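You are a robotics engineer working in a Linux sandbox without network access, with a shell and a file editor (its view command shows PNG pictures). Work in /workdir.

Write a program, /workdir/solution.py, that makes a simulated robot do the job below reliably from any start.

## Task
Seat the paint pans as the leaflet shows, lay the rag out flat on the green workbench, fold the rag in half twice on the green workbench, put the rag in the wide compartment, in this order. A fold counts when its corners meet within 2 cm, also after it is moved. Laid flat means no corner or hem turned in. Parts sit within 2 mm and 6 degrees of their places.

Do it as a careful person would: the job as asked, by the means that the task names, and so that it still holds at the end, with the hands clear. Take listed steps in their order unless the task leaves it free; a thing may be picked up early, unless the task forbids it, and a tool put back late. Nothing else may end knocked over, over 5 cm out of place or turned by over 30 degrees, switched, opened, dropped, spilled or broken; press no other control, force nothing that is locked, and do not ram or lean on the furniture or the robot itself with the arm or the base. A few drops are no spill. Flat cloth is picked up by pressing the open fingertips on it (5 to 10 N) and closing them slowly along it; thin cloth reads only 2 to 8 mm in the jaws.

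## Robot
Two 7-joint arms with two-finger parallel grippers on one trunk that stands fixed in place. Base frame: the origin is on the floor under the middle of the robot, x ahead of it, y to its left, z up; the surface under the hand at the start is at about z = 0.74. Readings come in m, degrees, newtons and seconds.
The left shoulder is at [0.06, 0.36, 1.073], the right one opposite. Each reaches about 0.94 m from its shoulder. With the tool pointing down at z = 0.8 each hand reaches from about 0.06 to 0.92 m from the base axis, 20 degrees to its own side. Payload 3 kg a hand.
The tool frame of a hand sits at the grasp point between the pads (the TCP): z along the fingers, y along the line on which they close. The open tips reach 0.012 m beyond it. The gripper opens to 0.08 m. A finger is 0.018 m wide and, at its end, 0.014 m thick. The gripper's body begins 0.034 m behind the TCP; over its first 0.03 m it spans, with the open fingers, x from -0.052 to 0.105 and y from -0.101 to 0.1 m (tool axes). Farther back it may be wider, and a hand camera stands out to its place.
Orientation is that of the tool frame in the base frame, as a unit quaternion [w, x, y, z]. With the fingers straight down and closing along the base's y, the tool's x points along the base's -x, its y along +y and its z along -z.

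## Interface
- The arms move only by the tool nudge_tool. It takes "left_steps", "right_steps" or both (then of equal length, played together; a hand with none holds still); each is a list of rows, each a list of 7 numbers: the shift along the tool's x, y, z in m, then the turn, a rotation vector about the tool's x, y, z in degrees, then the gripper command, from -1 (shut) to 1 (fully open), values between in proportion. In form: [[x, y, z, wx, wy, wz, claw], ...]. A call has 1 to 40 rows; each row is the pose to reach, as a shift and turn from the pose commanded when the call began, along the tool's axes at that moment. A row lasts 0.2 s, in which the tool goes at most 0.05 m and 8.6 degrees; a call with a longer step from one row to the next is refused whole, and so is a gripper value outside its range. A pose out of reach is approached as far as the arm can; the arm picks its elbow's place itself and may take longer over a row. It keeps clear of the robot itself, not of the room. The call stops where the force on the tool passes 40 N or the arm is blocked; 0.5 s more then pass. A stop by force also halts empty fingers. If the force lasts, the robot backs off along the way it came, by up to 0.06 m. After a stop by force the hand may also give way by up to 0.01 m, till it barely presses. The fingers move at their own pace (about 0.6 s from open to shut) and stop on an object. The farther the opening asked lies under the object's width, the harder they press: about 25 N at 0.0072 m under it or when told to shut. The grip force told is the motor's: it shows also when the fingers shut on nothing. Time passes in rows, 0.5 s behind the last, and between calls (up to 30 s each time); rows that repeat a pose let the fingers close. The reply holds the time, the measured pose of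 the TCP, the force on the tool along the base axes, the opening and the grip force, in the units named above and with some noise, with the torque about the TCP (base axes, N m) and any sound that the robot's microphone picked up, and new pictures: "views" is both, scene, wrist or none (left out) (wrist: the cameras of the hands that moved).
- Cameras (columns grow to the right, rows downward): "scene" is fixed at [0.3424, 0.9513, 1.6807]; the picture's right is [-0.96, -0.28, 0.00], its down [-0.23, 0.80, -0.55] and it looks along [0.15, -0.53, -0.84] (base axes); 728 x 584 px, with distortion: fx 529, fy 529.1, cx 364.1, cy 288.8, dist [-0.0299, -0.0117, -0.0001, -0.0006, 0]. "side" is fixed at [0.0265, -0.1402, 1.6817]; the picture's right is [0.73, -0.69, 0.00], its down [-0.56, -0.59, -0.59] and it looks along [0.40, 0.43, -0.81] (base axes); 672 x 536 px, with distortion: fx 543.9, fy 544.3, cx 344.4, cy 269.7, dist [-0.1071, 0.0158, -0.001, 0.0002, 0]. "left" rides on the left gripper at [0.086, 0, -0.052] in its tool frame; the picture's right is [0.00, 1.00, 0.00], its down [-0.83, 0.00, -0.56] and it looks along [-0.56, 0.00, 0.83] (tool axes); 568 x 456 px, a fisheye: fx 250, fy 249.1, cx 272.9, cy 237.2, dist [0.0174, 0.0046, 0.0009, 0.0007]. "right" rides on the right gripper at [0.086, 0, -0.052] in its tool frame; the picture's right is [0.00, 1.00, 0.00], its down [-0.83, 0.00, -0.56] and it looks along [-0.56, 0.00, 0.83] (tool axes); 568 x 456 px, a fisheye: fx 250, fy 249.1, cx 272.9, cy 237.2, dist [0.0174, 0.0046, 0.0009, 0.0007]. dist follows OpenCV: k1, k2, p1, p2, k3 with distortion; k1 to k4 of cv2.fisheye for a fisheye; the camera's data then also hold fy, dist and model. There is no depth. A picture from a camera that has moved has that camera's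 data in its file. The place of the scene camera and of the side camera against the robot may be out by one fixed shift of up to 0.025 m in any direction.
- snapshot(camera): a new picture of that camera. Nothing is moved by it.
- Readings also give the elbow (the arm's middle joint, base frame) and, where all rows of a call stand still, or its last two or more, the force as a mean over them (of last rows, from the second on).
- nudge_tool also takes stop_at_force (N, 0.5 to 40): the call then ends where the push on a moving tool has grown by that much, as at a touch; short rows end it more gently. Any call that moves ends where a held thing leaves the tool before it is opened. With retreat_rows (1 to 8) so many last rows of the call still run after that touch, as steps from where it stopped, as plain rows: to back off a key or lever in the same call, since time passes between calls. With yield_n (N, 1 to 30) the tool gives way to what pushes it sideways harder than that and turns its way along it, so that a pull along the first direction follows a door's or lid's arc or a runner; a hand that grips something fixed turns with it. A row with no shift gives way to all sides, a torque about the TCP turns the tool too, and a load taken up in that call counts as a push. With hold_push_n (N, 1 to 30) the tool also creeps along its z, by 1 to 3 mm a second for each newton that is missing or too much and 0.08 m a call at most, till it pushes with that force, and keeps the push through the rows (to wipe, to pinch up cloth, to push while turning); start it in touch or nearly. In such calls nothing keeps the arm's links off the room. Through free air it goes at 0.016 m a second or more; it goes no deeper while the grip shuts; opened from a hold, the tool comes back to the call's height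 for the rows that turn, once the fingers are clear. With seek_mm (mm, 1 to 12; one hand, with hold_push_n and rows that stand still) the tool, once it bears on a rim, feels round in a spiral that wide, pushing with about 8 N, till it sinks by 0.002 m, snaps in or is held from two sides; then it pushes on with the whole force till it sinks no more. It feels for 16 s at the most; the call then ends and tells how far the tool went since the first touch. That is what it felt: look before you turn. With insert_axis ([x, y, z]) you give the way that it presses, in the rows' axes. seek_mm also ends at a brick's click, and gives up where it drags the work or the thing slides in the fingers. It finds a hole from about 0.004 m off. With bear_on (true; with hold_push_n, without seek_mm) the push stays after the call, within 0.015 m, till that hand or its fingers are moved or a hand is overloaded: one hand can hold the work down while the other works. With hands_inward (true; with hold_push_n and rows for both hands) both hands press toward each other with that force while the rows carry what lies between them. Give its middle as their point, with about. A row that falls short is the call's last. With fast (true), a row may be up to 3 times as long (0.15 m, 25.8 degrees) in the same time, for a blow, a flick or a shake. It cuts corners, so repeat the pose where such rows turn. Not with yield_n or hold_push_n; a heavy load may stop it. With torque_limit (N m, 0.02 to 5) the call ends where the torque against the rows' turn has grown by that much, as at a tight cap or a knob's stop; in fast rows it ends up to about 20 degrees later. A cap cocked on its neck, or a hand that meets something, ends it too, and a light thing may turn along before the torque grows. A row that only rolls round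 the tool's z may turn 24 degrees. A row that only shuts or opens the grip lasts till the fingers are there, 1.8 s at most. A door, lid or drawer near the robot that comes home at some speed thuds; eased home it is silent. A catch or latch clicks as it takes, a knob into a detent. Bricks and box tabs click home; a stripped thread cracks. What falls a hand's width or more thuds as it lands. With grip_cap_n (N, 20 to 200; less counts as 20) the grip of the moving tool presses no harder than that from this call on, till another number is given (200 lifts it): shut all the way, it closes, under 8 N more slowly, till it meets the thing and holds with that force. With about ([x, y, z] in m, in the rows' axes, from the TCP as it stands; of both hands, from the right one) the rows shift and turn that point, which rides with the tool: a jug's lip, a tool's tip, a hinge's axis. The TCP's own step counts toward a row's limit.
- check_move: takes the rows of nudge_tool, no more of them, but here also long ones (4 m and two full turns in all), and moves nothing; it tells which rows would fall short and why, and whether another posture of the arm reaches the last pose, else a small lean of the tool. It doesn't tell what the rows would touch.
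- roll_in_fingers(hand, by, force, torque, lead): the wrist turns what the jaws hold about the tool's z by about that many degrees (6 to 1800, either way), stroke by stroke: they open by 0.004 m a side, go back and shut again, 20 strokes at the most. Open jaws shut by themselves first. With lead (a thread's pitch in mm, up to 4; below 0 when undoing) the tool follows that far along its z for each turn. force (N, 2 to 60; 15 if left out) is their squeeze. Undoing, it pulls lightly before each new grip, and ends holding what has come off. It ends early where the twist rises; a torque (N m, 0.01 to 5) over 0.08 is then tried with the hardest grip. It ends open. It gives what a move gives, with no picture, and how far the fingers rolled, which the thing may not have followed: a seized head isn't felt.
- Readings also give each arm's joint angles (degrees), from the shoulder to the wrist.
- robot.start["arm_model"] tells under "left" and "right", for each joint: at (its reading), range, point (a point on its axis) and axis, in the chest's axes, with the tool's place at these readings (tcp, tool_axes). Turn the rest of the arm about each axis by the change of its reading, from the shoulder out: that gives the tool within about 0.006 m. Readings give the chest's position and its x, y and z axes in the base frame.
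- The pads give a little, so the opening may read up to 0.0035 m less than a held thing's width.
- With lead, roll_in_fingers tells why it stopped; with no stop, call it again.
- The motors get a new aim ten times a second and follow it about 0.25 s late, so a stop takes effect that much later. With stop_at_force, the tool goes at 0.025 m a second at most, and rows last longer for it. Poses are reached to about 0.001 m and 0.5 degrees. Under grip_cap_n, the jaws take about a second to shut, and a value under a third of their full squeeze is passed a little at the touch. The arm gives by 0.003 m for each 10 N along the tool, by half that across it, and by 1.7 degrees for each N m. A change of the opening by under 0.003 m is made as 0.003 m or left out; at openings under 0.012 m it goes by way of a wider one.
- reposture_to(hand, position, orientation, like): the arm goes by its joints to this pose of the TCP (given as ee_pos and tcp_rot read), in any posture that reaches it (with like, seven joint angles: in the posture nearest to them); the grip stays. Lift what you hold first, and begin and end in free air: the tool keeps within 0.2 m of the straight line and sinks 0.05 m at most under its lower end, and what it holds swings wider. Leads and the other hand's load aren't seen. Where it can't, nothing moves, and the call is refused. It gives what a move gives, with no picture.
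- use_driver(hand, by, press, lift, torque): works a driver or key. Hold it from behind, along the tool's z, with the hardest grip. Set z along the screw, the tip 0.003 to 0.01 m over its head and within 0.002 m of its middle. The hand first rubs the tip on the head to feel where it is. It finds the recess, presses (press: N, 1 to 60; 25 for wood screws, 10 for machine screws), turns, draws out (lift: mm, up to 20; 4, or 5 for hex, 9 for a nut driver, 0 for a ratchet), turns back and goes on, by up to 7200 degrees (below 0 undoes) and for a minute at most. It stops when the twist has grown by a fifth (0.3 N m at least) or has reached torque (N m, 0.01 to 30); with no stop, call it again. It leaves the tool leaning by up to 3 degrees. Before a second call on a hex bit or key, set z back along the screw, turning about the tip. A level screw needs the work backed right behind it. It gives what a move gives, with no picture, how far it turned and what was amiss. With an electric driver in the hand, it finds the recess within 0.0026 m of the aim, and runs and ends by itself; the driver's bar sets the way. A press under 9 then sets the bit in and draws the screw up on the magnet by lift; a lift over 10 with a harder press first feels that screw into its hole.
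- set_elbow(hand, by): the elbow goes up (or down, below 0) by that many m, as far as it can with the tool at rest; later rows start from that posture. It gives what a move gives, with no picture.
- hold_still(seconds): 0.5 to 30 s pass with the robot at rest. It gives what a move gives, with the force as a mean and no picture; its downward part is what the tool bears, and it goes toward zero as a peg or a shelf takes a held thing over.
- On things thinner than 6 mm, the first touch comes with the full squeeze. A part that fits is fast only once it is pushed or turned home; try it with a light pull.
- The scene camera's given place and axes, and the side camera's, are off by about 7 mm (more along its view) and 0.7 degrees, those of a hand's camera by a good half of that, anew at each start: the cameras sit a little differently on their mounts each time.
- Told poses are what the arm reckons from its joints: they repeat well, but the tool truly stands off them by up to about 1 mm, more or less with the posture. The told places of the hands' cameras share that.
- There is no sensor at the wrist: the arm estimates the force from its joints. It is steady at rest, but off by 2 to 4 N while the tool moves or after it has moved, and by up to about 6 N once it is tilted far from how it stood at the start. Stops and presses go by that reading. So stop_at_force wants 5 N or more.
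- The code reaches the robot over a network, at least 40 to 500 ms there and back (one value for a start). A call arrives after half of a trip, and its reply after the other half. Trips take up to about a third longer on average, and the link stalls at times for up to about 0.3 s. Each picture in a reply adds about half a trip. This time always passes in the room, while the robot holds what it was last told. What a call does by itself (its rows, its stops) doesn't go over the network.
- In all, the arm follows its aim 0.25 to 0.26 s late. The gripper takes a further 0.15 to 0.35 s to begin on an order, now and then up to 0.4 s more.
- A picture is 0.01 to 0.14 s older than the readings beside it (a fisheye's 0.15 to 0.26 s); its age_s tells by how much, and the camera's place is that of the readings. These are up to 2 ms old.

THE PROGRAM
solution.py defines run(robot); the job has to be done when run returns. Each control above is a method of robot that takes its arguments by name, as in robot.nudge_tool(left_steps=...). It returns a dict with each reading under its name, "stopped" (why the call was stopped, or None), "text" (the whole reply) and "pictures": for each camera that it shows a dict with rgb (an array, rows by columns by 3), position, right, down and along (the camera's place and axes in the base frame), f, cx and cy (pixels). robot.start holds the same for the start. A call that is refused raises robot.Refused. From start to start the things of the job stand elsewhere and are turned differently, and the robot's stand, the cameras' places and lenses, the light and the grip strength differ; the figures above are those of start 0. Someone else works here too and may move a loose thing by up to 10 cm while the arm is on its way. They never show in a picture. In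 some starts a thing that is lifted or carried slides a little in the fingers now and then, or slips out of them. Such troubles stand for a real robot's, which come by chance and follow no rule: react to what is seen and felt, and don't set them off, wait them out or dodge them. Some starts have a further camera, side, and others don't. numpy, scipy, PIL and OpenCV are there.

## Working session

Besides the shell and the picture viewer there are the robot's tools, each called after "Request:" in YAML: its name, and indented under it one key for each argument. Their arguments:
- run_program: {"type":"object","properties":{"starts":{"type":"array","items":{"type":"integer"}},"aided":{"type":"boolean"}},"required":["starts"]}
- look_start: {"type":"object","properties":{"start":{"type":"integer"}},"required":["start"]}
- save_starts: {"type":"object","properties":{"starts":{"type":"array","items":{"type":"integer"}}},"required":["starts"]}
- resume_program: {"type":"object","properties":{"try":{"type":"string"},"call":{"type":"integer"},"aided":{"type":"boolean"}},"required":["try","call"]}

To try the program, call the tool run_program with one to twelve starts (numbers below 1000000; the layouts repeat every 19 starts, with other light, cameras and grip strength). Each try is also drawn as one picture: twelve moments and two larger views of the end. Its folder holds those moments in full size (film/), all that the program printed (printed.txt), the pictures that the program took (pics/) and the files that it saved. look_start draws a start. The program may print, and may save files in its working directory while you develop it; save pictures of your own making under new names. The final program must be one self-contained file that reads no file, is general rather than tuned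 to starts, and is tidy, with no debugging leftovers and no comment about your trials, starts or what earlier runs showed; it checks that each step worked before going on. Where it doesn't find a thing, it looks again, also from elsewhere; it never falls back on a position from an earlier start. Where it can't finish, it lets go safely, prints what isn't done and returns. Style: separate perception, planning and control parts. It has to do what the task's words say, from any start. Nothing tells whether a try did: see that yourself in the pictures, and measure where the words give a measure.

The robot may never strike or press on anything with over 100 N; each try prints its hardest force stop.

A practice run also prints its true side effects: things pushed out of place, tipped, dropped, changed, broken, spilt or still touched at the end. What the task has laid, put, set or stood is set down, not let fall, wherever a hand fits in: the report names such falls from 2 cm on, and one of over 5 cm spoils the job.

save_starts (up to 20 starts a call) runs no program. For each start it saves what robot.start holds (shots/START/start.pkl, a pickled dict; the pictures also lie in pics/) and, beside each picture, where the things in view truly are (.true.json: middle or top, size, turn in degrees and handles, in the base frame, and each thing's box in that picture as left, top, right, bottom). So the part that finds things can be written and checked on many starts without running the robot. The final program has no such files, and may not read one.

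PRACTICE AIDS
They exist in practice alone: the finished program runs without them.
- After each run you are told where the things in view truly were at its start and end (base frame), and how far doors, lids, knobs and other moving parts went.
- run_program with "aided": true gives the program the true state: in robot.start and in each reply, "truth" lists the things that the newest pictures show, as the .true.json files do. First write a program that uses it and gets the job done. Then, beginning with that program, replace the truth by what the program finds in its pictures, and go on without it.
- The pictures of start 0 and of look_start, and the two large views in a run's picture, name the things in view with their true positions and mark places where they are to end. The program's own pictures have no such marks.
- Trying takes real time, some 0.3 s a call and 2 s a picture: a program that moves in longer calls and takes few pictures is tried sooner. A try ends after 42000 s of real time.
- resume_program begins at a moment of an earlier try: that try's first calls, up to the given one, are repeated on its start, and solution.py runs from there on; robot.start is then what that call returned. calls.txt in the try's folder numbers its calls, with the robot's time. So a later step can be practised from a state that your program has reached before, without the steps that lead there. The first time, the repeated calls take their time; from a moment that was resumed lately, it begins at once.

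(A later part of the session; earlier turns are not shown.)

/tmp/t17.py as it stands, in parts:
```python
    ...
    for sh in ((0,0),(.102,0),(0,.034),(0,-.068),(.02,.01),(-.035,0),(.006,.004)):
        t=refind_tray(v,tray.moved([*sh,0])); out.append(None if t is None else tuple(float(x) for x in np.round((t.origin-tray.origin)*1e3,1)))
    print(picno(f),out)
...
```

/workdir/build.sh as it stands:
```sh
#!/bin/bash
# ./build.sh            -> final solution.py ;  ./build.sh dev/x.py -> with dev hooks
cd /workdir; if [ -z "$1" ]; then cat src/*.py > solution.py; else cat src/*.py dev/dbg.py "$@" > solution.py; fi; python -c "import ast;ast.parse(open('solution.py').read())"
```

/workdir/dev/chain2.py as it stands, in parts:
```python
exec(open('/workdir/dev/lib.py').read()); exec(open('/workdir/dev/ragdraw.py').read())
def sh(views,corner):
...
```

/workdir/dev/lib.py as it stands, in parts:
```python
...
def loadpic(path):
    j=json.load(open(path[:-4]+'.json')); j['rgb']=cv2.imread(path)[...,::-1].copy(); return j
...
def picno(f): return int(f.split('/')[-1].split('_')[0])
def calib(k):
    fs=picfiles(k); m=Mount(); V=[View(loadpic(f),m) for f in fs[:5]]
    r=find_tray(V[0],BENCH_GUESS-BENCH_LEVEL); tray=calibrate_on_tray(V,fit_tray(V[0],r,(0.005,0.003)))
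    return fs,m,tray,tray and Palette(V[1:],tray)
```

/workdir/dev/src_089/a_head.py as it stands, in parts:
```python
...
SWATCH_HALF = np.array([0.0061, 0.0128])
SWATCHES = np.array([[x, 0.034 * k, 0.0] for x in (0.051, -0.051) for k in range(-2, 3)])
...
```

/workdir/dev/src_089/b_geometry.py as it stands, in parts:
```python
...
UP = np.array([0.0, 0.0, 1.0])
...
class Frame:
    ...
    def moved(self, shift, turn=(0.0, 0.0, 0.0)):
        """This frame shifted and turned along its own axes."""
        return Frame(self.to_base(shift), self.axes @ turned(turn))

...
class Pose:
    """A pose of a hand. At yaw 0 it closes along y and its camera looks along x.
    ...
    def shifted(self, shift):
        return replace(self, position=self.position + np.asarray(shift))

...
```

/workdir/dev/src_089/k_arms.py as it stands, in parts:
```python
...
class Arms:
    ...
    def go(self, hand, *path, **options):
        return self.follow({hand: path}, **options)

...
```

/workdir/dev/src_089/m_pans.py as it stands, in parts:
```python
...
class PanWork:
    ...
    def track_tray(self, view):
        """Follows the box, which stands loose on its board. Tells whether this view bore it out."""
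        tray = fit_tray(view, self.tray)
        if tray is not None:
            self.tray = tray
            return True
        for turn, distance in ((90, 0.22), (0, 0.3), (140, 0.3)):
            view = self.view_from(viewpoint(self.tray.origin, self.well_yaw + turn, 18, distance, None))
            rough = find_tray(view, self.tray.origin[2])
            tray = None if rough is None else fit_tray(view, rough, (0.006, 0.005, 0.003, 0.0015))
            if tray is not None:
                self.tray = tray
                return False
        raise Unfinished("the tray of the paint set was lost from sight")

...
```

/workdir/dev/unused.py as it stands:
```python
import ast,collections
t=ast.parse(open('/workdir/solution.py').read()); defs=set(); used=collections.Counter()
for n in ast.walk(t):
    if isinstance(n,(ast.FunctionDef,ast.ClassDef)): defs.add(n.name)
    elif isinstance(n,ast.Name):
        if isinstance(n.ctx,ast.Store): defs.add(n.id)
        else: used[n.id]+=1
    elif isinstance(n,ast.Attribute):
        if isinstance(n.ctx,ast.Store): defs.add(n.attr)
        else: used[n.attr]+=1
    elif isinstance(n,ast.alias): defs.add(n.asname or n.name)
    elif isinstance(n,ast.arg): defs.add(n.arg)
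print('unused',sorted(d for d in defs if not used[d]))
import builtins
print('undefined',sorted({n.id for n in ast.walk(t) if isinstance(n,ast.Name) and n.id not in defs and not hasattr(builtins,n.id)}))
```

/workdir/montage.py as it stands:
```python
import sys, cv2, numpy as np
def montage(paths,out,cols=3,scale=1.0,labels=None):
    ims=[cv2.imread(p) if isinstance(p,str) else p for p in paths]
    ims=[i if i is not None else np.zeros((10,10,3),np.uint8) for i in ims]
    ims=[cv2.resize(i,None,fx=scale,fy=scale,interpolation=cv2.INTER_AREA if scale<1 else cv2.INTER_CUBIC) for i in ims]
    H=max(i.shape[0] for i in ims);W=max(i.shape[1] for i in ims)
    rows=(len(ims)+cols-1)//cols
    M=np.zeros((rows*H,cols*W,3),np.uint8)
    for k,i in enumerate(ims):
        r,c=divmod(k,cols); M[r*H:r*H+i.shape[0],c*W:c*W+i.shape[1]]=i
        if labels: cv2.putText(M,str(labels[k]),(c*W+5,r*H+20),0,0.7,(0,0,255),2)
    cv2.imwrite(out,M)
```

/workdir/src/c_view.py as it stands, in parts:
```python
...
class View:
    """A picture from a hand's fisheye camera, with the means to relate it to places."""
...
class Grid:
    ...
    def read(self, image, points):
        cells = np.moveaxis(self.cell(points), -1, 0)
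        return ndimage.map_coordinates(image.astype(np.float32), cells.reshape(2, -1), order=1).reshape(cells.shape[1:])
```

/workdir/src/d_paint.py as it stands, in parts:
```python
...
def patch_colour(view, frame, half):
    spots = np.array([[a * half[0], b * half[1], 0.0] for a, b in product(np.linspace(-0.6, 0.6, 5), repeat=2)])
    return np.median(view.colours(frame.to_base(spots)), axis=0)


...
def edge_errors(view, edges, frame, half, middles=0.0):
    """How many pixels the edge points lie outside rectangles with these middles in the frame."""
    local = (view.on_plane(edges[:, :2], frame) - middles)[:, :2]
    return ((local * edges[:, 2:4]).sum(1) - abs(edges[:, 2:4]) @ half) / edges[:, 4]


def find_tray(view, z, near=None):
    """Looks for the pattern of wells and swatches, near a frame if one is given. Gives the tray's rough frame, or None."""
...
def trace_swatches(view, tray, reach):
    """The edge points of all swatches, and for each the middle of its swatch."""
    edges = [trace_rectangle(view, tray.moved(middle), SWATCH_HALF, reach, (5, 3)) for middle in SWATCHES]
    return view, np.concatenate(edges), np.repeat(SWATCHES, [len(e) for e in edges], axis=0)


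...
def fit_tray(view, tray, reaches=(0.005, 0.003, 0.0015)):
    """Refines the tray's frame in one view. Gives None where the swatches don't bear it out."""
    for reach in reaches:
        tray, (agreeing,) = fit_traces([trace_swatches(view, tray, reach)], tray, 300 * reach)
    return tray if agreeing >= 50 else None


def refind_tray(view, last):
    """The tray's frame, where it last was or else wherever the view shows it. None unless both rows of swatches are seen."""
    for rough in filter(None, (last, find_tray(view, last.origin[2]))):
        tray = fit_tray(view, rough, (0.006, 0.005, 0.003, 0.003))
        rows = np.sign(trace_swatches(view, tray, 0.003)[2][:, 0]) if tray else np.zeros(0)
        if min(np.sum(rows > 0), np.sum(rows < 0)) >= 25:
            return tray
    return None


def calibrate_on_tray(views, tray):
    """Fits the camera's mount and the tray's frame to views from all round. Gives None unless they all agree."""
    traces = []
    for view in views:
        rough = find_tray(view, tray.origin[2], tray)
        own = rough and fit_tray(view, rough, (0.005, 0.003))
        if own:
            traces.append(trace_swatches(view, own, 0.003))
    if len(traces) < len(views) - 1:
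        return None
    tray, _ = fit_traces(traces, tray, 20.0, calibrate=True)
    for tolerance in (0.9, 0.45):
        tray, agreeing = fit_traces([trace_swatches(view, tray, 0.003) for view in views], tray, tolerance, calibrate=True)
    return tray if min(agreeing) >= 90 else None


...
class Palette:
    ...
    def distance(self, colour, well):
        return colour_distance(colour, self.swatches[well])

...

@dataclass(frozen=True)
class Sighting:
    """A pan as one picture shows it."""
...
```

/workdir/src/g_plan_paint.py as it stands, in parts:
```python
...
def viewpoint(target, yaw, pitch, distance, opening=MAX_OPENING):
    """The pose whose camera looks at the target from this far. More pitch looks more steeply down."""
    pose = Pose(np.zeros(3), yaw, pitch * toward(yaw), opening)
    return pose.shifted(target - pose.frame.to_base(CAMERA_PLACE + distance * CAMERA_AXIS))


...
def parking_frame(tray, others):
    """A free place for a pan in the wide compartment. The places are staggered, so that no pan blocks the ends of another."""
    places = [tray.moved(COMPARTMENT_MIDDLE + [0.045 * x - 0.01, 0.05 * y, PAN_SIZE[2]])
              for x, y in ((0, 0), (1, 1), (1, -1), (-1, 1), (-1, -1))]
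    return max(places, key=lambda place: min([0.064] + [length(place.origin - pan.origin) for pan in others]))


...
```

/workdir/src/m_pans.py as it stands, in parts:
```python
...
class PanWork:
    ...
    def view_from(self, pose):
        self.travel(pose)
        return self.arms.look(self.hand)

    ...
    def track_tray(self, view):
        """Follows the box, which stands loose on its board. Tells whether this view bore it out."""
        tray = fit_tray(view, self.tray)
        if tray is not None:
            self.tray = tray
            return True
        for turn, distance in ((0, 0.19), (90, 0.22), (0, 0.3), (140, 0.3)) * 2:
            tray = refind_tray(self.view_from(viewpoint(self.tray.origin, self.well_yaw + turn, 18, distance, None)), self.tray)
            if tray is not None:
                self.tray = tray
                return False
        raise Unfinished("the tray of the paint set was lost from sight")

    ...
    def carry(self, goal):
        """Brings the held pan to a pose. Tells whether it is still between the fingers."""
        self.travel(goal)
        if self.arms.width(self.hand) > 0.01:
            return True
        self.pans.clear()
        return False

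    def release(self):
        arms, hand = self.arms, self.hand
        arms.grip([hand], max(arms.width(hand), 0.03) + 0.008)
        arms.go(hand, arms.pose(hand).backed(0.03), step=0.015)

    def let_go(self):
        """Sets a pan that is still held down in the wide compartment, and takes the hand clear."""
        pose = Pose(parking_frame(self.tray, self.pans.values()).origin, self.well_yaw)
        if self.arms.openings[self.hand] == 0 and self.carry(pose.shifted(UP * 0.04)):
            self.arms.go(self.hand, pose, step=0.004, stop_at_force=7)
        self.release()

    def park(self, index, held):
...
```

```bash
cd /workdir; cat src/o_rag_work.py; cat src/k_arms.py
```

```text
# ======================================================================================
# Control: laying out, folding and stowing the rag
# ======================================================================================

class RagWork(RagHands):
    """Opens the rag out on the bench, folds it twice and lays it in the wide compartment."""

    # After how many handlings in all the rag counts as worn, and is given up.
    WORN_AFTER, MOST_HANDLINGS = 10, 240
    MOST_STEPS, MOST_MENDS = 40, 10
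    # Where the bench's right-hand edge is used.
    CORNER_SITE, STRIP_SITE, PAD_SITE = 0.28, 0.19, 0.125

    def __init__(self, arms, board):
        super().__init__(arms, board)
        self.handlings = iter(range(self.MOST_HANDLINGS))
        self.last_round = False

    def demand(self, met, complaint):
        """Has the work begin again unless a condition is met. The last round goes on, to be judged in the compartment."""
        if not met and not self.last_round:
            raise Setback(complaint)

    # Opening the rag out.

    def lay_flat(self):
        """Works on the rag till it lies flat. Gives it, and the way in which it was last drawn out.

        A curl that outlasts many steps is left to the checks after each fold.
        """
        progress, mends, juts = Progress(), 0, cycle(CURL_JUTS)
        for step, handling in enumerate(self.handlings):
            cloth, curled, worn = self.look(), [], handling >= self.WORN_AFTER
            if is_flat(cloth, worn):
                slack = CURL_SLACK if mends < self.MOST_MENDS / 2 else MOST_CURL
                curled = list(cloth.box()[self.tip_heights(cloth, cloth.box()) > slack])
                if not curled or step > self.MOST_STEPS:
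                    return cloth, progress.drawn
            mends, turned_in = mends + 1, turned_corners(cloth, worn)
            if mends > self.MOST_MENDS or not (curled or turned_in):
                self.lay_anew(cloth, progress)
                mends = 0
            elif curled:
                self.uncurl(cloth, curled, next(juts))
            else:
                self.turn_out(cloth, turned_in)
        raise Unfinished("the rag does not lie flat, and is neither folded nor stowed")

    def lay_anew(self, cloth, progress):
        """Takes the rag up and draws it out over the bench."""
        pinch = plan_opening(cloth, progress, self.arms.shoulders, self.obstacles, self.touch_height())
        if pinch is None:
            raise Unfinished("the rag lies out of reach")
        if self.pinch(pinch.poses):
            progress.note_lay(cloth, pinch, self.lay_by_both(pinch) if len(pinch.poses) == 2 else self.lay_by_one(pinch))
        else:
            progress.missed += [pose.position for hand, pose in pinch.poses.items() if hand not in self.holding()]
            self.let_go()

    def guard_corner(self, cloth, corner, jut):
        """Turns the rag toward having a corner jut over the edge. Once it does, sets the right hand's fingers just
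        over it and the left hand's on the rag, and gives the poses in which the left hand draws it back."""
        arms, edge = self.arms, self.edge(self.CORNER_SITE)
        slide, juts = plan_corner_slide(cloth.middle, corner, jut, edge, self.touch_height())
        self.slide(slide)
        self.spot = slide.goal
        guard, draw = plan_corner_draw(jut, edge, self.touch_height())
        if not juts or not self.press({"right": guard, **draw.poses}):
            return []
        touch = arms.pose("right").position
        for height in (0.006, GUARD_GAP):
            arms.slide("right", touch + UP * height)
        return draw.path(arms.pose("left"))

    def draw(self, path):
        self.arms.grip(["left"], None, rows=4, push=self.FIRM_PUSH)
        self.arms.go("left", *path, rest=1, push=self.FIRM_PUSH)

    def turn_out(self, cloth, corners):
        """Unfolds a turned-in corner by drawing it through between the edge and the fingers."""
        corner = min(corners, key=lambda corner: corner[1])
        path = self.guard_corner(cloth, corner, float(np.clip(2 * cloth.gaps([corner])[0], 0.036, 0.06)))
        if path:
            self.draw(path)
            self.rise(SIDES, 0.07)

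    def uncurl(self, cloth, corners, jut):
        """Takes the curl out of a corner by bending it down over the edge in two places."""
        path = self.guard_corner(cloth, min(corners, key=lambda corner: corner[1]), jut)
        if path:
            for stretch in (path[:2], path[2:]):
                self.arms.go("right", *plan_corner_bend(self.edge(self.CORNER_SITE)), step=0.008)
                self.draw(stretch)
            self.rise(SIDES, 0.07)

    def lay_by_one(self, pinch):
        """Draws the rag out along the bench with the one hand that holds it. Gives the way it was drawn."""
        arms = self.arms
        for hand in self.holding():
            self.rise(pinch.poses, max(0.0, self.bench.z + self.SAFE_HEIGHT - arms.pose(hand).position[2]))
            self.part_hands()
            self.make_room(hand)
            path, forward = plan_lone_lay(hand, pinch, arms.shoulders[hand], replace(self.bench.frame, origin=self.home))
            raised = arms.pose(hand).blend(path[0], 0.3).at(path[0].position[2])
            if self.carry({hand: [raised, path[0]]}, step=0.03, rest=5) and self.carry({hand: path[1:]}, step=0.018):
                self.spread([hand], forward)
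                self.spot = self.home
                return forward
        self.let_go()
        return np.zeros(2)

    def lay_by_both(self, pinch):
        """Hangs the rag from both hands and draws it out, free edge first. Gives the way it was drawn."""
        stations = HEM_LAY if pinch.is_hem else LONG_LAY
        taken = Hold.of({hand: self.arms.pose(hand) for hand in pinch.poses})
        way = 1 if pinch.outward @ toward(taken.angle) > 0 else -1
        hanging = replace(taken, middle=self.home + UP * stations[0][1], angle=self.board.yaw)
        lifted = taken.at(self.bench.z + 0.27)
        if not (self.rise(pinch.poses, 0.05) and self.carry(paths_of([lifted] + lifted.swung_to(hanging)), step=0.03)):
            return self.lay_by_one(pinch)
        half = self.tauten(hanging, RAG_SIDE / 2 - SETBACK if pinch.is_hem else 0.16)
        holds = replace(hanging, half=half, splay=0.0 if half > 0.07 else taken.splay).laying(stations, way, self.bench.z)
        if len(self.holding()) < 2 or not self.carry(paths_of(holds[:1]), step=0.025, rest=5):
            return self.lay_by_one(pinch)
        if not self.carry(paths_of(holds[1:]), step=0.015):
            self.arms.follow(paths_of(holds[-1:]), step=0.015)
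        self.spread(pinch.poses, way * toward(hanging.angle))
        self.spot = self.home
        return way * toward(hanging.angle)

    def tauten(self, hold, most):
        """Draws the hands apart till the cloth between them is straight. Gives half of their distance."""
        if hold.half > most - 0.008:
            return hold.half
        if self.arms.follow(paths_of([replace(hold, half=most - 0.003)]), step=0.005, stop_at_force=6):
            return most - 0.003
        return length(self.arms.pose("left").position - self.arms.pose("right").position) / 2 - 0.003

    # Folding.

    def fold_once(self, cloth, drawn):
        """Halves the flat rag. Gives the strip, and 1 if its fold lies toward the back of the bench or -1 if toward the front."""
        taken, way = plan_first_fold(cloth, drawn, self.touch_height())
        forward = way * toward(self.board.yaw)
        self.spot = self.home + at_height(0.04 * forward, 0.0)
        holds = replace(taken, middle=self.spot, angle=self.board.yaw).laying(FOLD_LAY, way, self.bench.z)
        lifted = taken.at(holds[0].middle[2])
        if not (self.pinch(taken.poses(0.05)) and self.carry(paths_of([lifted]), step=0.015)
                and self.carry(paths_of(lifted.swung_to(holds[0])), step=0.02, rest=5) and self.carry(paths_of(holds[1:]), step=0.015)):
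            raise Setback("the rag is not folded")
        self.release(SIDES, forward)
        strip = self.look(2)
        if not has_shape(strip, RAG_SIDE, HALF_SIDE, 0.009):
            raise Setback("the first fold is not true")
        curl, = self.tip_heights(strip, [strip.corner_frame(self.board.yaw - 90 - 45 * way).origin[:2]])
        self.demand(curl <= MOST_CURL, "a corner stands up that the second fold would tuck in")
        return strip, way

    def fold_again(self, strip, way):
        """Turns the right-hand end of the strip over onto the other. Gives the pad, and the heading of its four corners."""
        arms, edge = self.arms, self.edge(self.STRIP_SITE)
        span = np.sort(side_lengths(strip.quad()))[2:].mean()
        for _ in range(5):
            line = strip_line(strip, way, edge)
            slide = plan_strip_slide(line, way, edge, self.touch_height(2))
            if slide is not None:
                self.slide(slide)
                self.spot = edge.to_base([STRIP_OFFSET * way, HALF_SIDE, 0.0])
            else:
                grasp = EdgeGrasp("right", on_edge(line, edge))
                self.travel({"left": self.over(line.origin, 0.33)})
                if self.take(grasp, 2):
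                    break
            strip = self.look(2)
        else:
            raise Setback("the rag is not folded a second time")
        band = grasp.frame.moved([0.0, HALF_SIDE, 0.0])
        far_end = HALF_SIDE + Cloth(arms.look("left"), self.bench, 2).reach(band)
        self.travel({"left": self.aside("left", 0.5)})
        if not self.carry({"right": grasp.arc(far_end, span, -STRIP_DRIFT * way)}, step=0.012, rest=2):
            raise Setback("the rag is not folded a second time")
        self.release(["right"], grasp.frame.axes[:2, 1])
        self.spot = band.to_base([STRIP_OFFSET * way, far_end - 1.5 * HALF_SIDE, 0.0])
        corner_heading, pad = grasp.frame.yaw + 90 + 45 * way, self.look(4, 0.3)
        self.tamp([max(pad.quad(), key=lambda corner: corner @ toward(corner_heading))], pad.middle, 4)
        pad = self.look(4, 0.3)
        if not has_shape(pad, HALF_SIDE, HALF_SIDE, 0.012):
            raise Setback("the second fold is not true")
        views, corner = self.view_tips(pad, corner_heading)
        self.demand(tip_gap(views, corner) <= MOST_GAP, "the corners of the folded rag do not meet")
        self.demand(hump_height(views, corner) <= MOST_HUMP, "a corner of the folded rag is tucked in")
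        return pad, corner_heading

    # Stowing.

    def take_corners(self, pad, corner_heading):
        """Takes the pad into the left hand by its four corners, which holds them together."""
        edge = self.edge(self.PAD_SITE)
        self.travel({"right": self.aside("right", 0.75)})
        for _ in range(5):
            diagonal = pad_diagonal(pad, corner_heading)
            slide = plan_pad_slide(diagonal, edge, self.arms.shoulders["left"], self.touch_height(6))
            if slide is not None:
                self.slide(slide)
                self.spot, corner_heading = slide.goal, edge.yaw - 90
            elif self.take(plan_corner_grasp(on_edge(diagonal, edge), self.arms.shoulders["left"]), 4):
                return
            pad = self.look(4, 0.3)
        raise Setback("the folded rag could not be taken up")

    def stow(self, tray):
        """Lays the held pad into the wide compartment."""
        taken, path = self.arms.pose("left"), plan_stow(tray)
        hanging = Pose(taken.position + self.bench.frame.axes @ [0.0, 0.1, 0.27], taken.yaw)
        lift = [taken.shifted(UP * 0.03), taken.blend(hanging, 0.5).shifted([0.0, -0.02, 0.02]), hanging]
        if (self.carry({"left": lift}, step=0.018, rest=3) and self.carry({"left": path[:1]}, step=0.03, rest=6)
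                and self.carry({"left": path[1:]}, step=0.012, rest=1)):
            self.release(["left"], unit(path[-1].lean))
        floor = compartment(tray)
        pad = Cloth(self.view_from(self.over(floor.frame.origin, 0.3)), floor, 4, paleness)
        if pad.outline is None or not has_shape(pad, HALF_SIDE, HALF_SIDE, 0.02):
            raise Setback("the rag does not lie folded in the compartment")
        views, corner = self.view_tips(pad, tray.yaw + 135)
        if tip_gap(views, corner) > MOST_GAP or hump_height(views, corner) > MOST_LOOSE_HUMP:
            raise Setback("the rag is in the compartment, but its corners do not meet")
        self.travel({"left": self.aside("left")})

    def fetch(self, tray, hue):
        """Takes the rag back onto the bench if it lies in the box."""
        for _ in range(4):
            view = self.view_from(self.over(tray.to_base([0.03, 0.12, 0.0])))
            spot = max(fetching_spots(tray), key=lambda spot: cover(view, spot, hue))
            if cover(view, spot, hue) < 0.4:
                return
            pose = Pose(at_height(spot, spot[2] - self.bench.z + self.touch_height(4)), tray.yaw, opening=0.06)
            if self.pinch({"left": pose}):
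                self.lay_by_one(Pinch({"left": pose}, tray.axes[:2, 1], 0.0))
            else:
                self.let_go()


# ======================================================================================
# Control: the arms
# ======================================================================================

class Arms:
    """Moves the hands through poses and keeps the latest readings."""

    ROW_SHIFT, ROW_TURN, CALL_ROWS, CALL_TURN = 0.045, 8.0, 40, 150.0
    FORCE_ERROR = 4.0

    def __init__(self, robot):
        self.robot = robot
        self.reading = robot.start
        self.yaws = {"left": 0.0, "right": 0.0}
        self.openings = {hand: min(self.width(hand), MAX_OPENING) for hand in self.yaws}
        self.mounts = {hand: Mount() for hand in self.yaws}
        self.tares = {hand: 0.0 for hand in self.yaws}
        chest = Frame(np.array(robot.start["chest position"]), np.array(robot.start["chest axes"]).T)
        self.shoulders = {hand: chest.to_base(robot.start["arm_model"][hand]["point"][0]) for hand in self.yaws}

    def pose(self, hand):
        w, x, y, z = self.reading[hand + "_tcp_rot"]
        frame = Frame(np.array(self.reading[hand + "_ee_pos"], float), Rotation.from_quat([x, y, z, w]).as_matrix())
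        return Pose.of(frame, self.yaws[hand])

    def width(self, hand):
        return self.reading[hand + "_gripper_width"]

    def tare(self, hands):
        """Notes what upward force hands read that stand in free air."""
        for hand in hands:
            self.tares[hand] = float(np.clip(self.reading[hand + "_ft_force"][2], -self.FORCE_ERROR, self.FORCE_ERROR))

    def load(self, hand):
        """How hard a hand bears on what lies under it."""
        return self.reading[hand + "_ft_force"][2] - self.tares[hand]

    def look(self, hand):
        return View(self.robot.snapshot(camera=hand)["pictures"][hand], self.mounts[hand])

    def is_at(self, hand, pose, distance=0.006, angle=3.0):
        now = self.pose(hand)
        return length(now.position - pose.position) < distance and self._angle(now, pose) < angle

    def go(self, hand, *path, **options):
        return self.follow({hand: path}, **options)

    def follow(self, paths, step=ROW_SHIFT, rest=0, push=None, **options):
        """Takes each hand along its poses, all in step, then rests for so many rows. With a push, they bear down meanwhile.

        Gives False if the robot stopped on the way or fell short of it.
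        """
        hands = list(paths)
        if push:
            options["hold_push_n"] = push + float(np.mean([self.tares[hand] for hand in hands]))
        stations = list(zip(*paths.values()))
        stations += stations[-1:] * rest
        while stations:
            starts = [self.pose(hand) for hand in hands]
            rows = self._rows(starts, stations, step)
            turns = [max(map(self._angle, starts, row)) for row in rows[:self.CALL_ROWS]]
            count = next((k for k, turn in enumerate(turns) if turn > self.CALL_TURN), len(turns))
            steps = {hand + "_steps": [self._encode(hand, start, row[k]) for row in rows[:count]]
                     for k, (hand, start) in enumerate(zip(hands, starts))}
            self.reading = self.robot.nudge_tool(**steps, **options)
            for hand, start, end in zip(hands, starts, rows[count - 1]):
                self.yaws[hand] = (start.yaw + end.yaw) / 2
                self.yaws[hand] = self.pose(hand).yaw
            short = any(length(self.pose(hand).position - end.position) > 0.03 for hand, end in zip(hands, rows[count - 1]))
            if self.reading["stopped"] or short:
                return False
            stations = rows[count:]
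        return True

    def grip(self, hands, opening, rows=2, **options):
        """Sets the opening while the hands stand still."""
        return self.follow({hand: [self.pose(hand).opened(opening)] * rows for hand in hands}, **options)

    def slide(self, hand, position, **options):
        """Shifts a hand without turning it, which is the most exact way to move it."""
        return self.go(hand, replace(self.pose(hand), position=position), **options)

    def is_wound(self, hand):
        """Whether the shoulder or the forearm has twisted far round."""
        joints = self.reading[hand + "_joint angles"]
        return abs(joints[2]) > 85 or abs(joints[4]) > 110

    def unwind(self, hand, pose):
        """Goes by the joints to a pose in free air, with the elbow up and the arm untwisted."""
        now = self.pose(hand)
        self.go(hand, now.shifted(at_height(0.3 * (pose.position - now.position), 0.0)).at(pose.position[2]))
        mirror = 1 if hand == "left" else -1
        azimuth = heading(pose.position - self.shoulders[hand])
        x, y, z, w = map(float, Rotation.from_matrix(pose.frame.axes).as_quat())
        like = [-mirror * azimuth, 5.0, 0.0, 140.0, 0.0, 35.0, float(mirror * (pose.yaw - azimuth))]
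        try:
            self.reading = self.robot.reposture_to(hand=hand, position=[*map(float, pose.position)],
                                                   orientation=[w, x, y, z], like=like)
        except self.robot.Refused:
            return
        self.yaws[hand] = pose.yaw

    def _rows(self, starts, stations, step):
        rows = []
        for ends in stations:
            count = max(max(length(b.position - a.position) / step, self._sweep(a, b) / self.ROW_TURN)
                        for a, b in zip(starts, ends))
            count = max(1, int(np.ceil(count - 1e-6)))
            rows += [[a.blend(b, k / count) for a, b in zip(starts, ends)] for k in range(1, count + 1)]
            starts = ends
        return rows

    def _encode(self, hand, start, pose):
        if pose.opening is not None:
            self.openings[hand] = float(np.clip(pose.opening, 0.0, MAX_OPENING))
        change = start.frame.inverse().carrying(pose.frame)
        turn = Rotation.from_matrix(change.axes).as_rotvec(degrees=True)
        return [*map(float, change.origin), *map(float, turn), 2 * self.openings[hand] / MAX_OPENING - 1]

    @staticmethod
    def _sweep(a, b):
        """No less than the angle through which a hand turns on its way between two poses."""
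        leaning = np.radians(max(length(a.lean), length(b.lean)))
        bend, twist = length(np.subtract(b.lean, a.lean)), abs(b.yaw - a.yaw)
        return float(np.sqrt(bend ** 2 + twist ** 2 + bend * twist * leaning))

    @staticmethod
    def _angle(a, b):
        return float(np.degrees(Rotation.from_matrix(a.frame.axes.T @ b.frame.axes).magnitude()))
```

```bash
cd /workdir; cat > /tmp/t18.py <<'E'
exec(open('/workdir/dev/lib.py').read())
fs,m,tray,P=calib('95:5016')
for f in fs[-5:]+fs[2:5]:
    v=View(loadpic(f),m); print(picno(f))
    for sh in ((0,0),(.102,0),(-.102,0),(0,.034),(0,-.068),(-.035,0),(.035,0),(.006,.004)):
        t=fit_tray(v,tray.moved([*sh,0]),(0.006,0.005,0.003,0.003))
        if t is None: print('  ',sh,None); continue
        _,e,mid=trace_swatches(v,t,0.003)
        ok=abs(edge_errors(v,e,t,SWATCH_HALF,mid))<0.8
        cnt=[int(np.sum(ok&(abs(mid-s).sum(1)<1e-6))) for s in SWATCHES]
        cd=[int(P.distance(patch_colour(v,t.moved(s),SWATCH_HALF),k)) for k,s in enumerate(SWATCHES)]
        print('  ',sh,np.round((t.origin-tray.origin)*1e3,1),cnt,cd)
E
python /tmp/t18.py
```

```text
142
   (0, 0) [ 0.3  0.2 -0.3] [16, 8, 9, 9, 16, 16, 16, 16, 16, 16] [3, 5, 2, 5, 2, 1, 1, 4, 4, 2]
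   (0.102, 0) [102.4   0.8  -0.6] [0, 0, 0, 0, 0, 16, 10, 9, 9, 15] [46, 58, 29, 40, 137, 50, 51, 133, 159, 179]
   (-0.102, 0) [-101.7   -0.6   -0.6] [16, 16, 16, 16, 16, 1, 1, 0, 0, 0] [51, 80, 103, 150, 180, 77, 95, 53, 68, 74]
   (0, 0.034) [ 0.  34.3  0.1] [8, 9, 9, 14, 3, 16, 16, 16, 16, 3] [77, 79, 49, 66, 68, 47, 68, 73, 59, 93]
   (0, -0.068) [  0.8 -67.9  -0.3] [0, 3, 15, 8, 9, 0, 3, 16, 16, 16] [44, 76, 83, 45, 95, 13, 8, 62, 96, 98]
   (-0.035, 0) None
   (0.035, 0) None
   (0.006, 0.004) [ 0.3  0.2 -0.3] [16, 8, 9, 9, 16, 16, 16, 16, 16, 16] [3, 5, 2, 5, 2, 1, 1, 4, 4, 2]
145
   (0, 0) [0.5 0.3 0.2] [10, 4, 0, 16, 16, 11, 11, 0, 8, 16] [33, 113, 33, 7, 6, 3, 6, 50, 42, 4]
   (0.102, 0) [105.1  -2.8  -3.6] [5, 5, 5, 5, 4, 6, 4, 2, 16, 13] [57, 91, 51, 65, 78, 6, 31, 33, 148, 165]
   (-0.102, 0) None
   (0, 0.034) [ 0.3 34.4  0.1] [4, 1, 16, 16, 0, 11, 0, 8, 16, 0] [42, 35, 42, 56, 82, 45, 21, 35, 61, 93]
   (0, -0.068) None
   (-0.035, 0) None
   (0.035, 0) None
   (0.006, 0.004) [0.5 0.3 0.2] [10, 4, 0, 16, 16, 11, 11, 0, 8, 16] [33, 113, 33, 7, 6, 3, 6, 50, 42, 4]
147
   (0, 0) [-0.1  0.8 -0.4] [7, 12, 16, 16, 0, 16, 9, 11, 10, 16] [47, 24, 15, 14, 151, 4, 10, 12, 11, 11]
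   (0.102, 0) [102.    1.4  -0.5] [0, 0, 0, 0, 0, 7, 12, 16, 16, 0] [57, 100, 53, 82, 104, 5, 29, 106, 131, 84]
   (-0.102, 0) [-102.1    0.1   -0.3] [16, 9, 11, 10, 16, 1, 1, 0, 0, 0] [65, 110, 100, 144, 184, 67, 94, 48, 68, 76]
   (0, 0.034) [-0.8 34.8  0.1] [11, 16, 16, 0, 2, 11, 11, 8, 14, 3] [53, 99, 35, 123, 77, 38, 58, 58, 49, 97]
   (0, -0.068) [  0.1 -67.3  -0.1] [0, 1, 7, 12, 16, 0, 3, 16, 10, 11] [42, 49, 82, 50, 116, 10, 10, 75, 101, 95]
   (-0.035, 0) None
   (0.035, 0) None
   (0.006, 0.004) [-0.1  0.8 -0.4] [7, 12, 16, 16, 0, 16, 9, 11, 10, 16] [47, 24, 15, 14, 151, 4, 10, 12, 11, 11]
149
   (0, 0) [ 0.1  0.6 -0. ] [16, 16, 16, 16, 16, 11, 16, 16, 16, 16] [4, 4, 4, 7, 11, 3, 3, 3, 5, 4]
   (0.102, 0) [106.3  -0.8  -8.1] [8, 5, 5, 5, 5, 8, 14, 16, 11, 8] [57, 56, 28, 28, 43, 57, 57, 143, 167, 183]
   (-0.102, 0) [-101.9   -0.3   -0.4] [11, 16, 16, 16, 16, 2, 1, 0, 0, 0] [45, 66, 104, 155, 180, 82, 107, 57, 73, 79]
   (0, 0.034) [-0.1 34.6 -0.3] [16, 16, 16, 16, 3, 16, 16, 16, 16, 0] [82, 80, 56, 80, 52, 53, 74, 83, 64, 94]
   (0, -0.068) [  0.6 -67.4   0.1] [0, 3, 16, 16, 16, 3, 0, 11, 16, 16] [39, 71, 83, 49, 96, 114, 44, 55, 96, 101]
   (-0.035, 0) [-31.    9.7  13.2] [0, 0, 0, 0, 0, 13, 10, 10, 10, 9] [58, 45, 72, 65, 44, 17, 17, 38, 51, 74]
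   (0.035, 0) None
   (0.006, 0.004) [ 0.1  0.6 -0. ] [16, 16, 16, 16, 16, 11, 16, 16, 16, 16] [4, 4, 4, 7, 11, 3, 3, 3, 5, 4]
152
   (0, 0) [-0.2  0.6 -0.8] [16, 16, 16, 2, 1, 16, 16, 16, 16, 0] [3, 4, 3, 75, 26, 2, 2, 1, 4, 82]
   (0.102, 0) [108.    1.9  -9.3] [5, 5, 3, 2, 0, 14, 16, 11, 2, 2] [57, 53, 33, 50, 84, 56, 53, 133, 77, 125]
   (-0.102, 0) [-102.4    0.    -0.4] [16, 16, 16, 16, 0, 1, 1, 0, 0, 0] [47, 72, 104, 154, 73, 85, 114, 58, 73, 81]
   (0, 0.034) [-0.4 34.6 -0.7] [16, 16, 2, 1, 0, 16, 16, 16, 0, 0] [79, 75, 45, 40, 11, 52, 73, 78, 63, 80]
   (0, -0.068) [  0.2 -67.4  -1. ] [0, 3, 16, 16, 16, 0, 3, 16, 16, 16] [40, 61, 82, 46, 95, 13, 13, 59, 97, 101]
   (-0.035, 0) None
   (0.035, 0) None
   (0.006, 0.004) [-0.2  0.6 -0.8] [16, 16, 16, 2, 1, 16, 16, 16, 16, 0] [3, 4, 3, 75, 26, 2, 2, 1, 4, 82]
8
   (0, 0) [ 0.   0.2 -0.1] [16, 16, 16, 16, 15, 16, 16, 16, 16, 16] [0, 0, 2, 0, 0, 0, 1, 3, 0, 0]
   (0.102, 0) [104.7   0.5  -5.1] [8, 7, 7, 4, 5, 10, 13, 16, 10, 8] [60, 63, 30, 44, 64, 56, 54, 141, 167, 184]
   (-0.102, 0) [-101.9   -0.4    0.1] [16, 16, 16, 16, 16, 2, 1, 0, 1, 0] [50, 76, 100, 149, 179, 81, 90, 50, 99, 75]
   (0, 0.034) [-0.2 34.2  0. ] [16, 16, 16, 14, 3, 16, 16, 16, 16, 2] [80, 82, 53, 69, 59, 47, 67, 73, 60, 92]
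   (0, -0.068) [  0.5 -67.9  -0.2] [0, 3, 16, 16, 16, 0, 3, 16, 16, 16] [42, 77, 85, 47, 100, 14, 7, 61, 94, 95]
   (-0.035, 0) None
   (0.035, 0) None
   (0.006, 0.004) [ 0.   0.2 -0.1] [16, 16, 16, 16, 15, 16, 16, 16, 16, 16] [0, 0, 2, 0, 0, 0, 1, 3, 0, 0]
11
   (0, 0) [-0.1 -0.   0. ] [16, 16, 16, 16, 16, 15, 16, 16, 16, 16] [4, 4, 8, 11, 16, 4, 6, 7, 9, 9]
   (0.102, 0) [103.   -0.1  -5.2] [5, 5, 5, 5, 5, 9, 13, 16, 10, 8] [69, 46, 29, 20, 33, 60, 61, 157, 169, 191]
   (-0.102, 0) [-102.2   -0.7   -0.2] [16, 16, 16, 16, 16, 1, 1, 0, 1, 0] [41, 52, 99, 141, 167, 85, 102, 53, 64, 73]
   (0, 0.034) [-0.3 34.1  0. ] [16, 16, 16, 16, 3, 16, 16, 16, 16, 1] [87, 88, 63, 90, 42, 52, 73, 77, 65, 89]
   (0, -0.068) [  0.4 -68.    0.1] [0, 3, 16, 16, 16, 0, 3, 16, 16, 16] [38, 60, 84, 51, 103, 17, 13, 55, 90, 95]
   (-0.035, 0) None
   (0.035, 0) None
   (0.006, 0.004) [-0.1 -0.   0. ] [16, 16, 16, 16, 16, 15, 16, 16, 16, 16] [4, 4, 8, 11, 16, 4, 6, 7, 9, 9]
14
   (0, 0) [0.  0.  0.2] [16, 16, 16, 16, 16, 16, 16, 16, 16, 16] [3, 4, 0, 5, 2, 0, 0, 0, 2, 4]
   (0.102, 0) [103.2  -1.7  -4.6] [5, 5, 5, 5, 5, 8, 10, 13, 13, 10] [64, 65, 29, 26, 44, 57, 56, 137, 173, 189]
   (-0.102, 0) [-101.9   -0.6    0.5] [16, 16, 16, 16, 16, 1, 1, 0, 6, 0] [50, 76, 103, 149, 171, 81, 106, 52, 144, 75]
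   (0, 0.034) [-0.2 34.   0.1] [16, 16, 16, 16, 0, 16, 16, 16, 16, 0] [82, 81, 58, 71, 59, 49, 71, 76, 60, 83]
   (0, -0.068) [  0.5 -68.    0.3] [0, 3, 16, 16, 16, 0, 3, 16, 16, 16] [39, 71, 82, 49, 99, 16, 8, 61, 96, 99]
   (-0.035, 0) None
   (0.035, 0) None
   (0.006, 0.004) [0.  0.  0.2] [16, 16, 16, 16, 16, 16, 16, 16, 16, 16] [3, 4, 0, 5, 2, 0, 0, 0, 2, 4]
```

```bash
cd /workdir; python - <<'E'
import re
p='src/d_paint.py'; s=open(p).read()
a=s.index('def refind_tray'); b=s.index('def calibrate_on_tray')
s=s[:a]+s[b:]
new='''def refind_tray(view, last, palette):
    """The tray's frame, where it last was or else wherever the view shows it. None unless the swatches' colours bear it out."""
    for rough in filter(None, (last, find_tray(view, last.origin[2]))):
        tray = fit_tray(view, rough, (0.006, 0.005, 0.003, 0.003))
        colours = [patch_colour(view, tray.moved(middle), SWATCH_HALF) for middle in SWATCHES] if tray else []
        if sum(palette.distance(colour, well) < 25 for well, colour in enumerate(colours)) >= len(SWATCHES) / 2:
            return tray
    return None


'''
a=s.index('@dataclass(frozen=True)\nclass Sighting')
s=s[:a]+new+s[a:]
open(p,'w').write(s)
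p='src/m_pans.py'; s=open(p).read()
s=s.replace('''            tray = refind_tray(self.view_from(viewpoint(self.tray.origin, self.well_yaw + turn, 18, distance, None)), self.tray)
''','''            view = self.view_from(viewpoint(self.tray.origin, self.well_yaw + turn, 18, distance, None))
            tray = refind_tray(view, self.tray, self.palette)
''')
s=s.replace('''        pose = Pose(parking_frame(self.tray, self.pans.values()).origin, self.well_yaw)
        if self.arms.openings[self.hand] == 0 and self.carry(pose.shifted(UP * 0.04)):
            self.arms.go(self.hand, pose, step=0.004, stop_at_force=7)
        self.release()
''','''        if self.arms.openings[self.hand] == 0:
            pose = Pose(parking_frame(self.tray, self.pans.values()).origin, self.well_yaw)
            if self.carry(pose.shifted(UP * 0.04)):
                self.arms.go(self.hand, pose, step=0.004, stop_at_force=7)
        self.release()
''')
open(p,'w').write(s)
E
sed -i 's/refind_tray(v,tray.moved(\[\*sh,0\]))/refind_tray(v,tray.moved([*sh,0]),P)/' /tmp/t17.py; python /tmp/t17.py; grep -n "def parking_frame" -A16 src/g_plan_paint.py; grep -n "def parking_pose" -A10 src/g_plan_paint.py
```

```text
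142 [(0.3, 0.2, -0.3), None, None, None, None, None, (0.3, 0.2, -0.3)]
145 [(0.5, 0.3, 0.2), None, None, None, None, None, (0.5, 0.3, 0.2)]
147 [(-0.1, 0.8, -0.4), None, None, None, None, None, (-0.1, 0.8, -0.4)]
149 [(0.1, 0.6, -0.0), (0.1, 0.6, -0.0), (0.1, 0.6, -0.0), (0.1, 0.6, -0.0), (0.1, 0.6, -0.0), (0.1, 0.6, -0.0), (0.1, 0.6, -0.0)]
152 [(-0.2, 0.6, -0.8), None, None, None, None, None, (-0.2, 0.6, -0.8)]
8 [(0.0, 0.2, -0.1), (0.0, 0.2, -0.1), (0.0, 0.2, -0.1), (0.0, 0.2, -0.1), (0.0, 0.2, -0.1), (0.0, 0.2, -0.1), (0.0, 0.2, -0.1)]
11 [(-0.1, -0.0, 0.0), (-0.1, -0.0, 0.0), (-0.1, -0.0, 0.0), (-0.1, -0.0, 0.0), (-0.1, -0.0, 0.0), (-0.1, -0.0, 0.0), (-0.1, -0.0, 0.0)]
14 [(0.0, 0.0, 0.2), (0.0, 0.0, 0.2), (0.0, 0.0, 0.2), (0.0, 0.0, 0.2), (0.0, 0.0, 0.2), (0.0, 0.0, 0.2), (0.0, 0.0, 0.2)]
(0.547, 0.4305) ['1/5', '1/5', '1/5', '1/5', '1/5', '1/5', '1/5', '1/5', '1/5', '1/5']
(0.497, 0.38) ['1/5', '1/5', '1/5', '1/5', '1/5', '1/5', '1/5', '1/5', '1/5', '1/5']
(0.497, 0.53) ['1/5', '1/5', '1/5', '1/5', '1/5', '1/5', '1/5', '1/5', '1/5', '1/5']
(0.597, 0.48) ['1/5', '1/5', '1/5', '1/5', '1/5', '1/5', '1/5', '1/5', '1/5', '1/5']
154:def parking_frame(tray, others):
155-    """A free place for a pan in the wide compartment. The places are staggered, so that no pan blocks the ends of another."""
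156-    places = [tray.moved(COMPARTMENT_MIDDLE + [0.045 * x - 0.01, 0.05 * y, PAN_SIZE[2]])
157-              for x, y in ((0, 0), (1, 1), (1, -1), (-1, 1), (-1, -1))]
158-    return max(places, key=lambda place: min([0.064] + [length(place.origin - pan.origin) for pan in others]))
159-
160-
161-def parking_pose(held, goal, near_yaw):
162-    """Sets a pan on goal; if it sits very askew in the fingers, on its edge, from which it tips flat."""
163-    flat = carrying_pose(held, goal, near_yaw)
164-    pose = replace(flat, lean=unit(flat.lean) * min(length(flat.lean), 24.0))
165-    corners = np.array(list(product((-0.5, 0.5), (-0.5, 0.5), (-1.0, 0.0)))) * PAN_SIZE
166-    lowest = min(pose.frame.carrying(held).to_base(corners)[:, 2].min(), fingertip_height(pose) - 0.001)
167-    return pose.shifted(UP * (goal.origin[2] - PAN_SIZE[2] - lowest))
168-
169-
170-def rolling_start(pan, near_yaw):
161:def parking_pose(held, goal, near_yaw):
162-    """Sets a pan on goal; if it sits very askew in the fingers, on its edge, from which it tips flat."""
163-    flat = carrying_pose(held, goal, near_yaw)
164-    pose = replace(flat, lean=unit(flat.lean) * min(length(flat.lean), 24.0))
165-    corners = np.array(list(product((-0.5, 0.5), (-0.5, 0.5), (-1.0, 0.0)))) * PAN_SIZE
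166-    lowest = min(pose.frame.carrying(held).to_base(corners)[:, 2].min(), fingertip_height(pose) - 0.001)
167-    return pose.shifted(UP * (goal.origin[2] - PAN_SIZE[2] - lowest))
168-
169-
170-def rolling_start(pan, near_yaw):
171-    """A way to take a tipped pan by its ends that leaves the hand most room to roll it."""
```

```bash
cd /workdir; ./build.sh; python dev/unused.py; python -m pyflakes solution.py 2>/dev/null; grep -n "truth\|open(\|log(" solution.py; cp solution.py dev/solution_096.py; wc -l solution.py; df -h /workdir | tail -1
```

```text
unused ['_']
undefined ['trouble']
813:        edges = self._edges(np.log(image.sum(-1) + 20), cloth & (cv2.dilate(marks, disc(4)) == 0), inner)
1306:def is_open(cloth):
1331:    if not is_open(cloth) or cloth.size < (0.95 if worn else 0.96) * RAG_SIDE ** 2:
2522 solution.py
/dev/vda        252G  5.9G   76G   8% /
```

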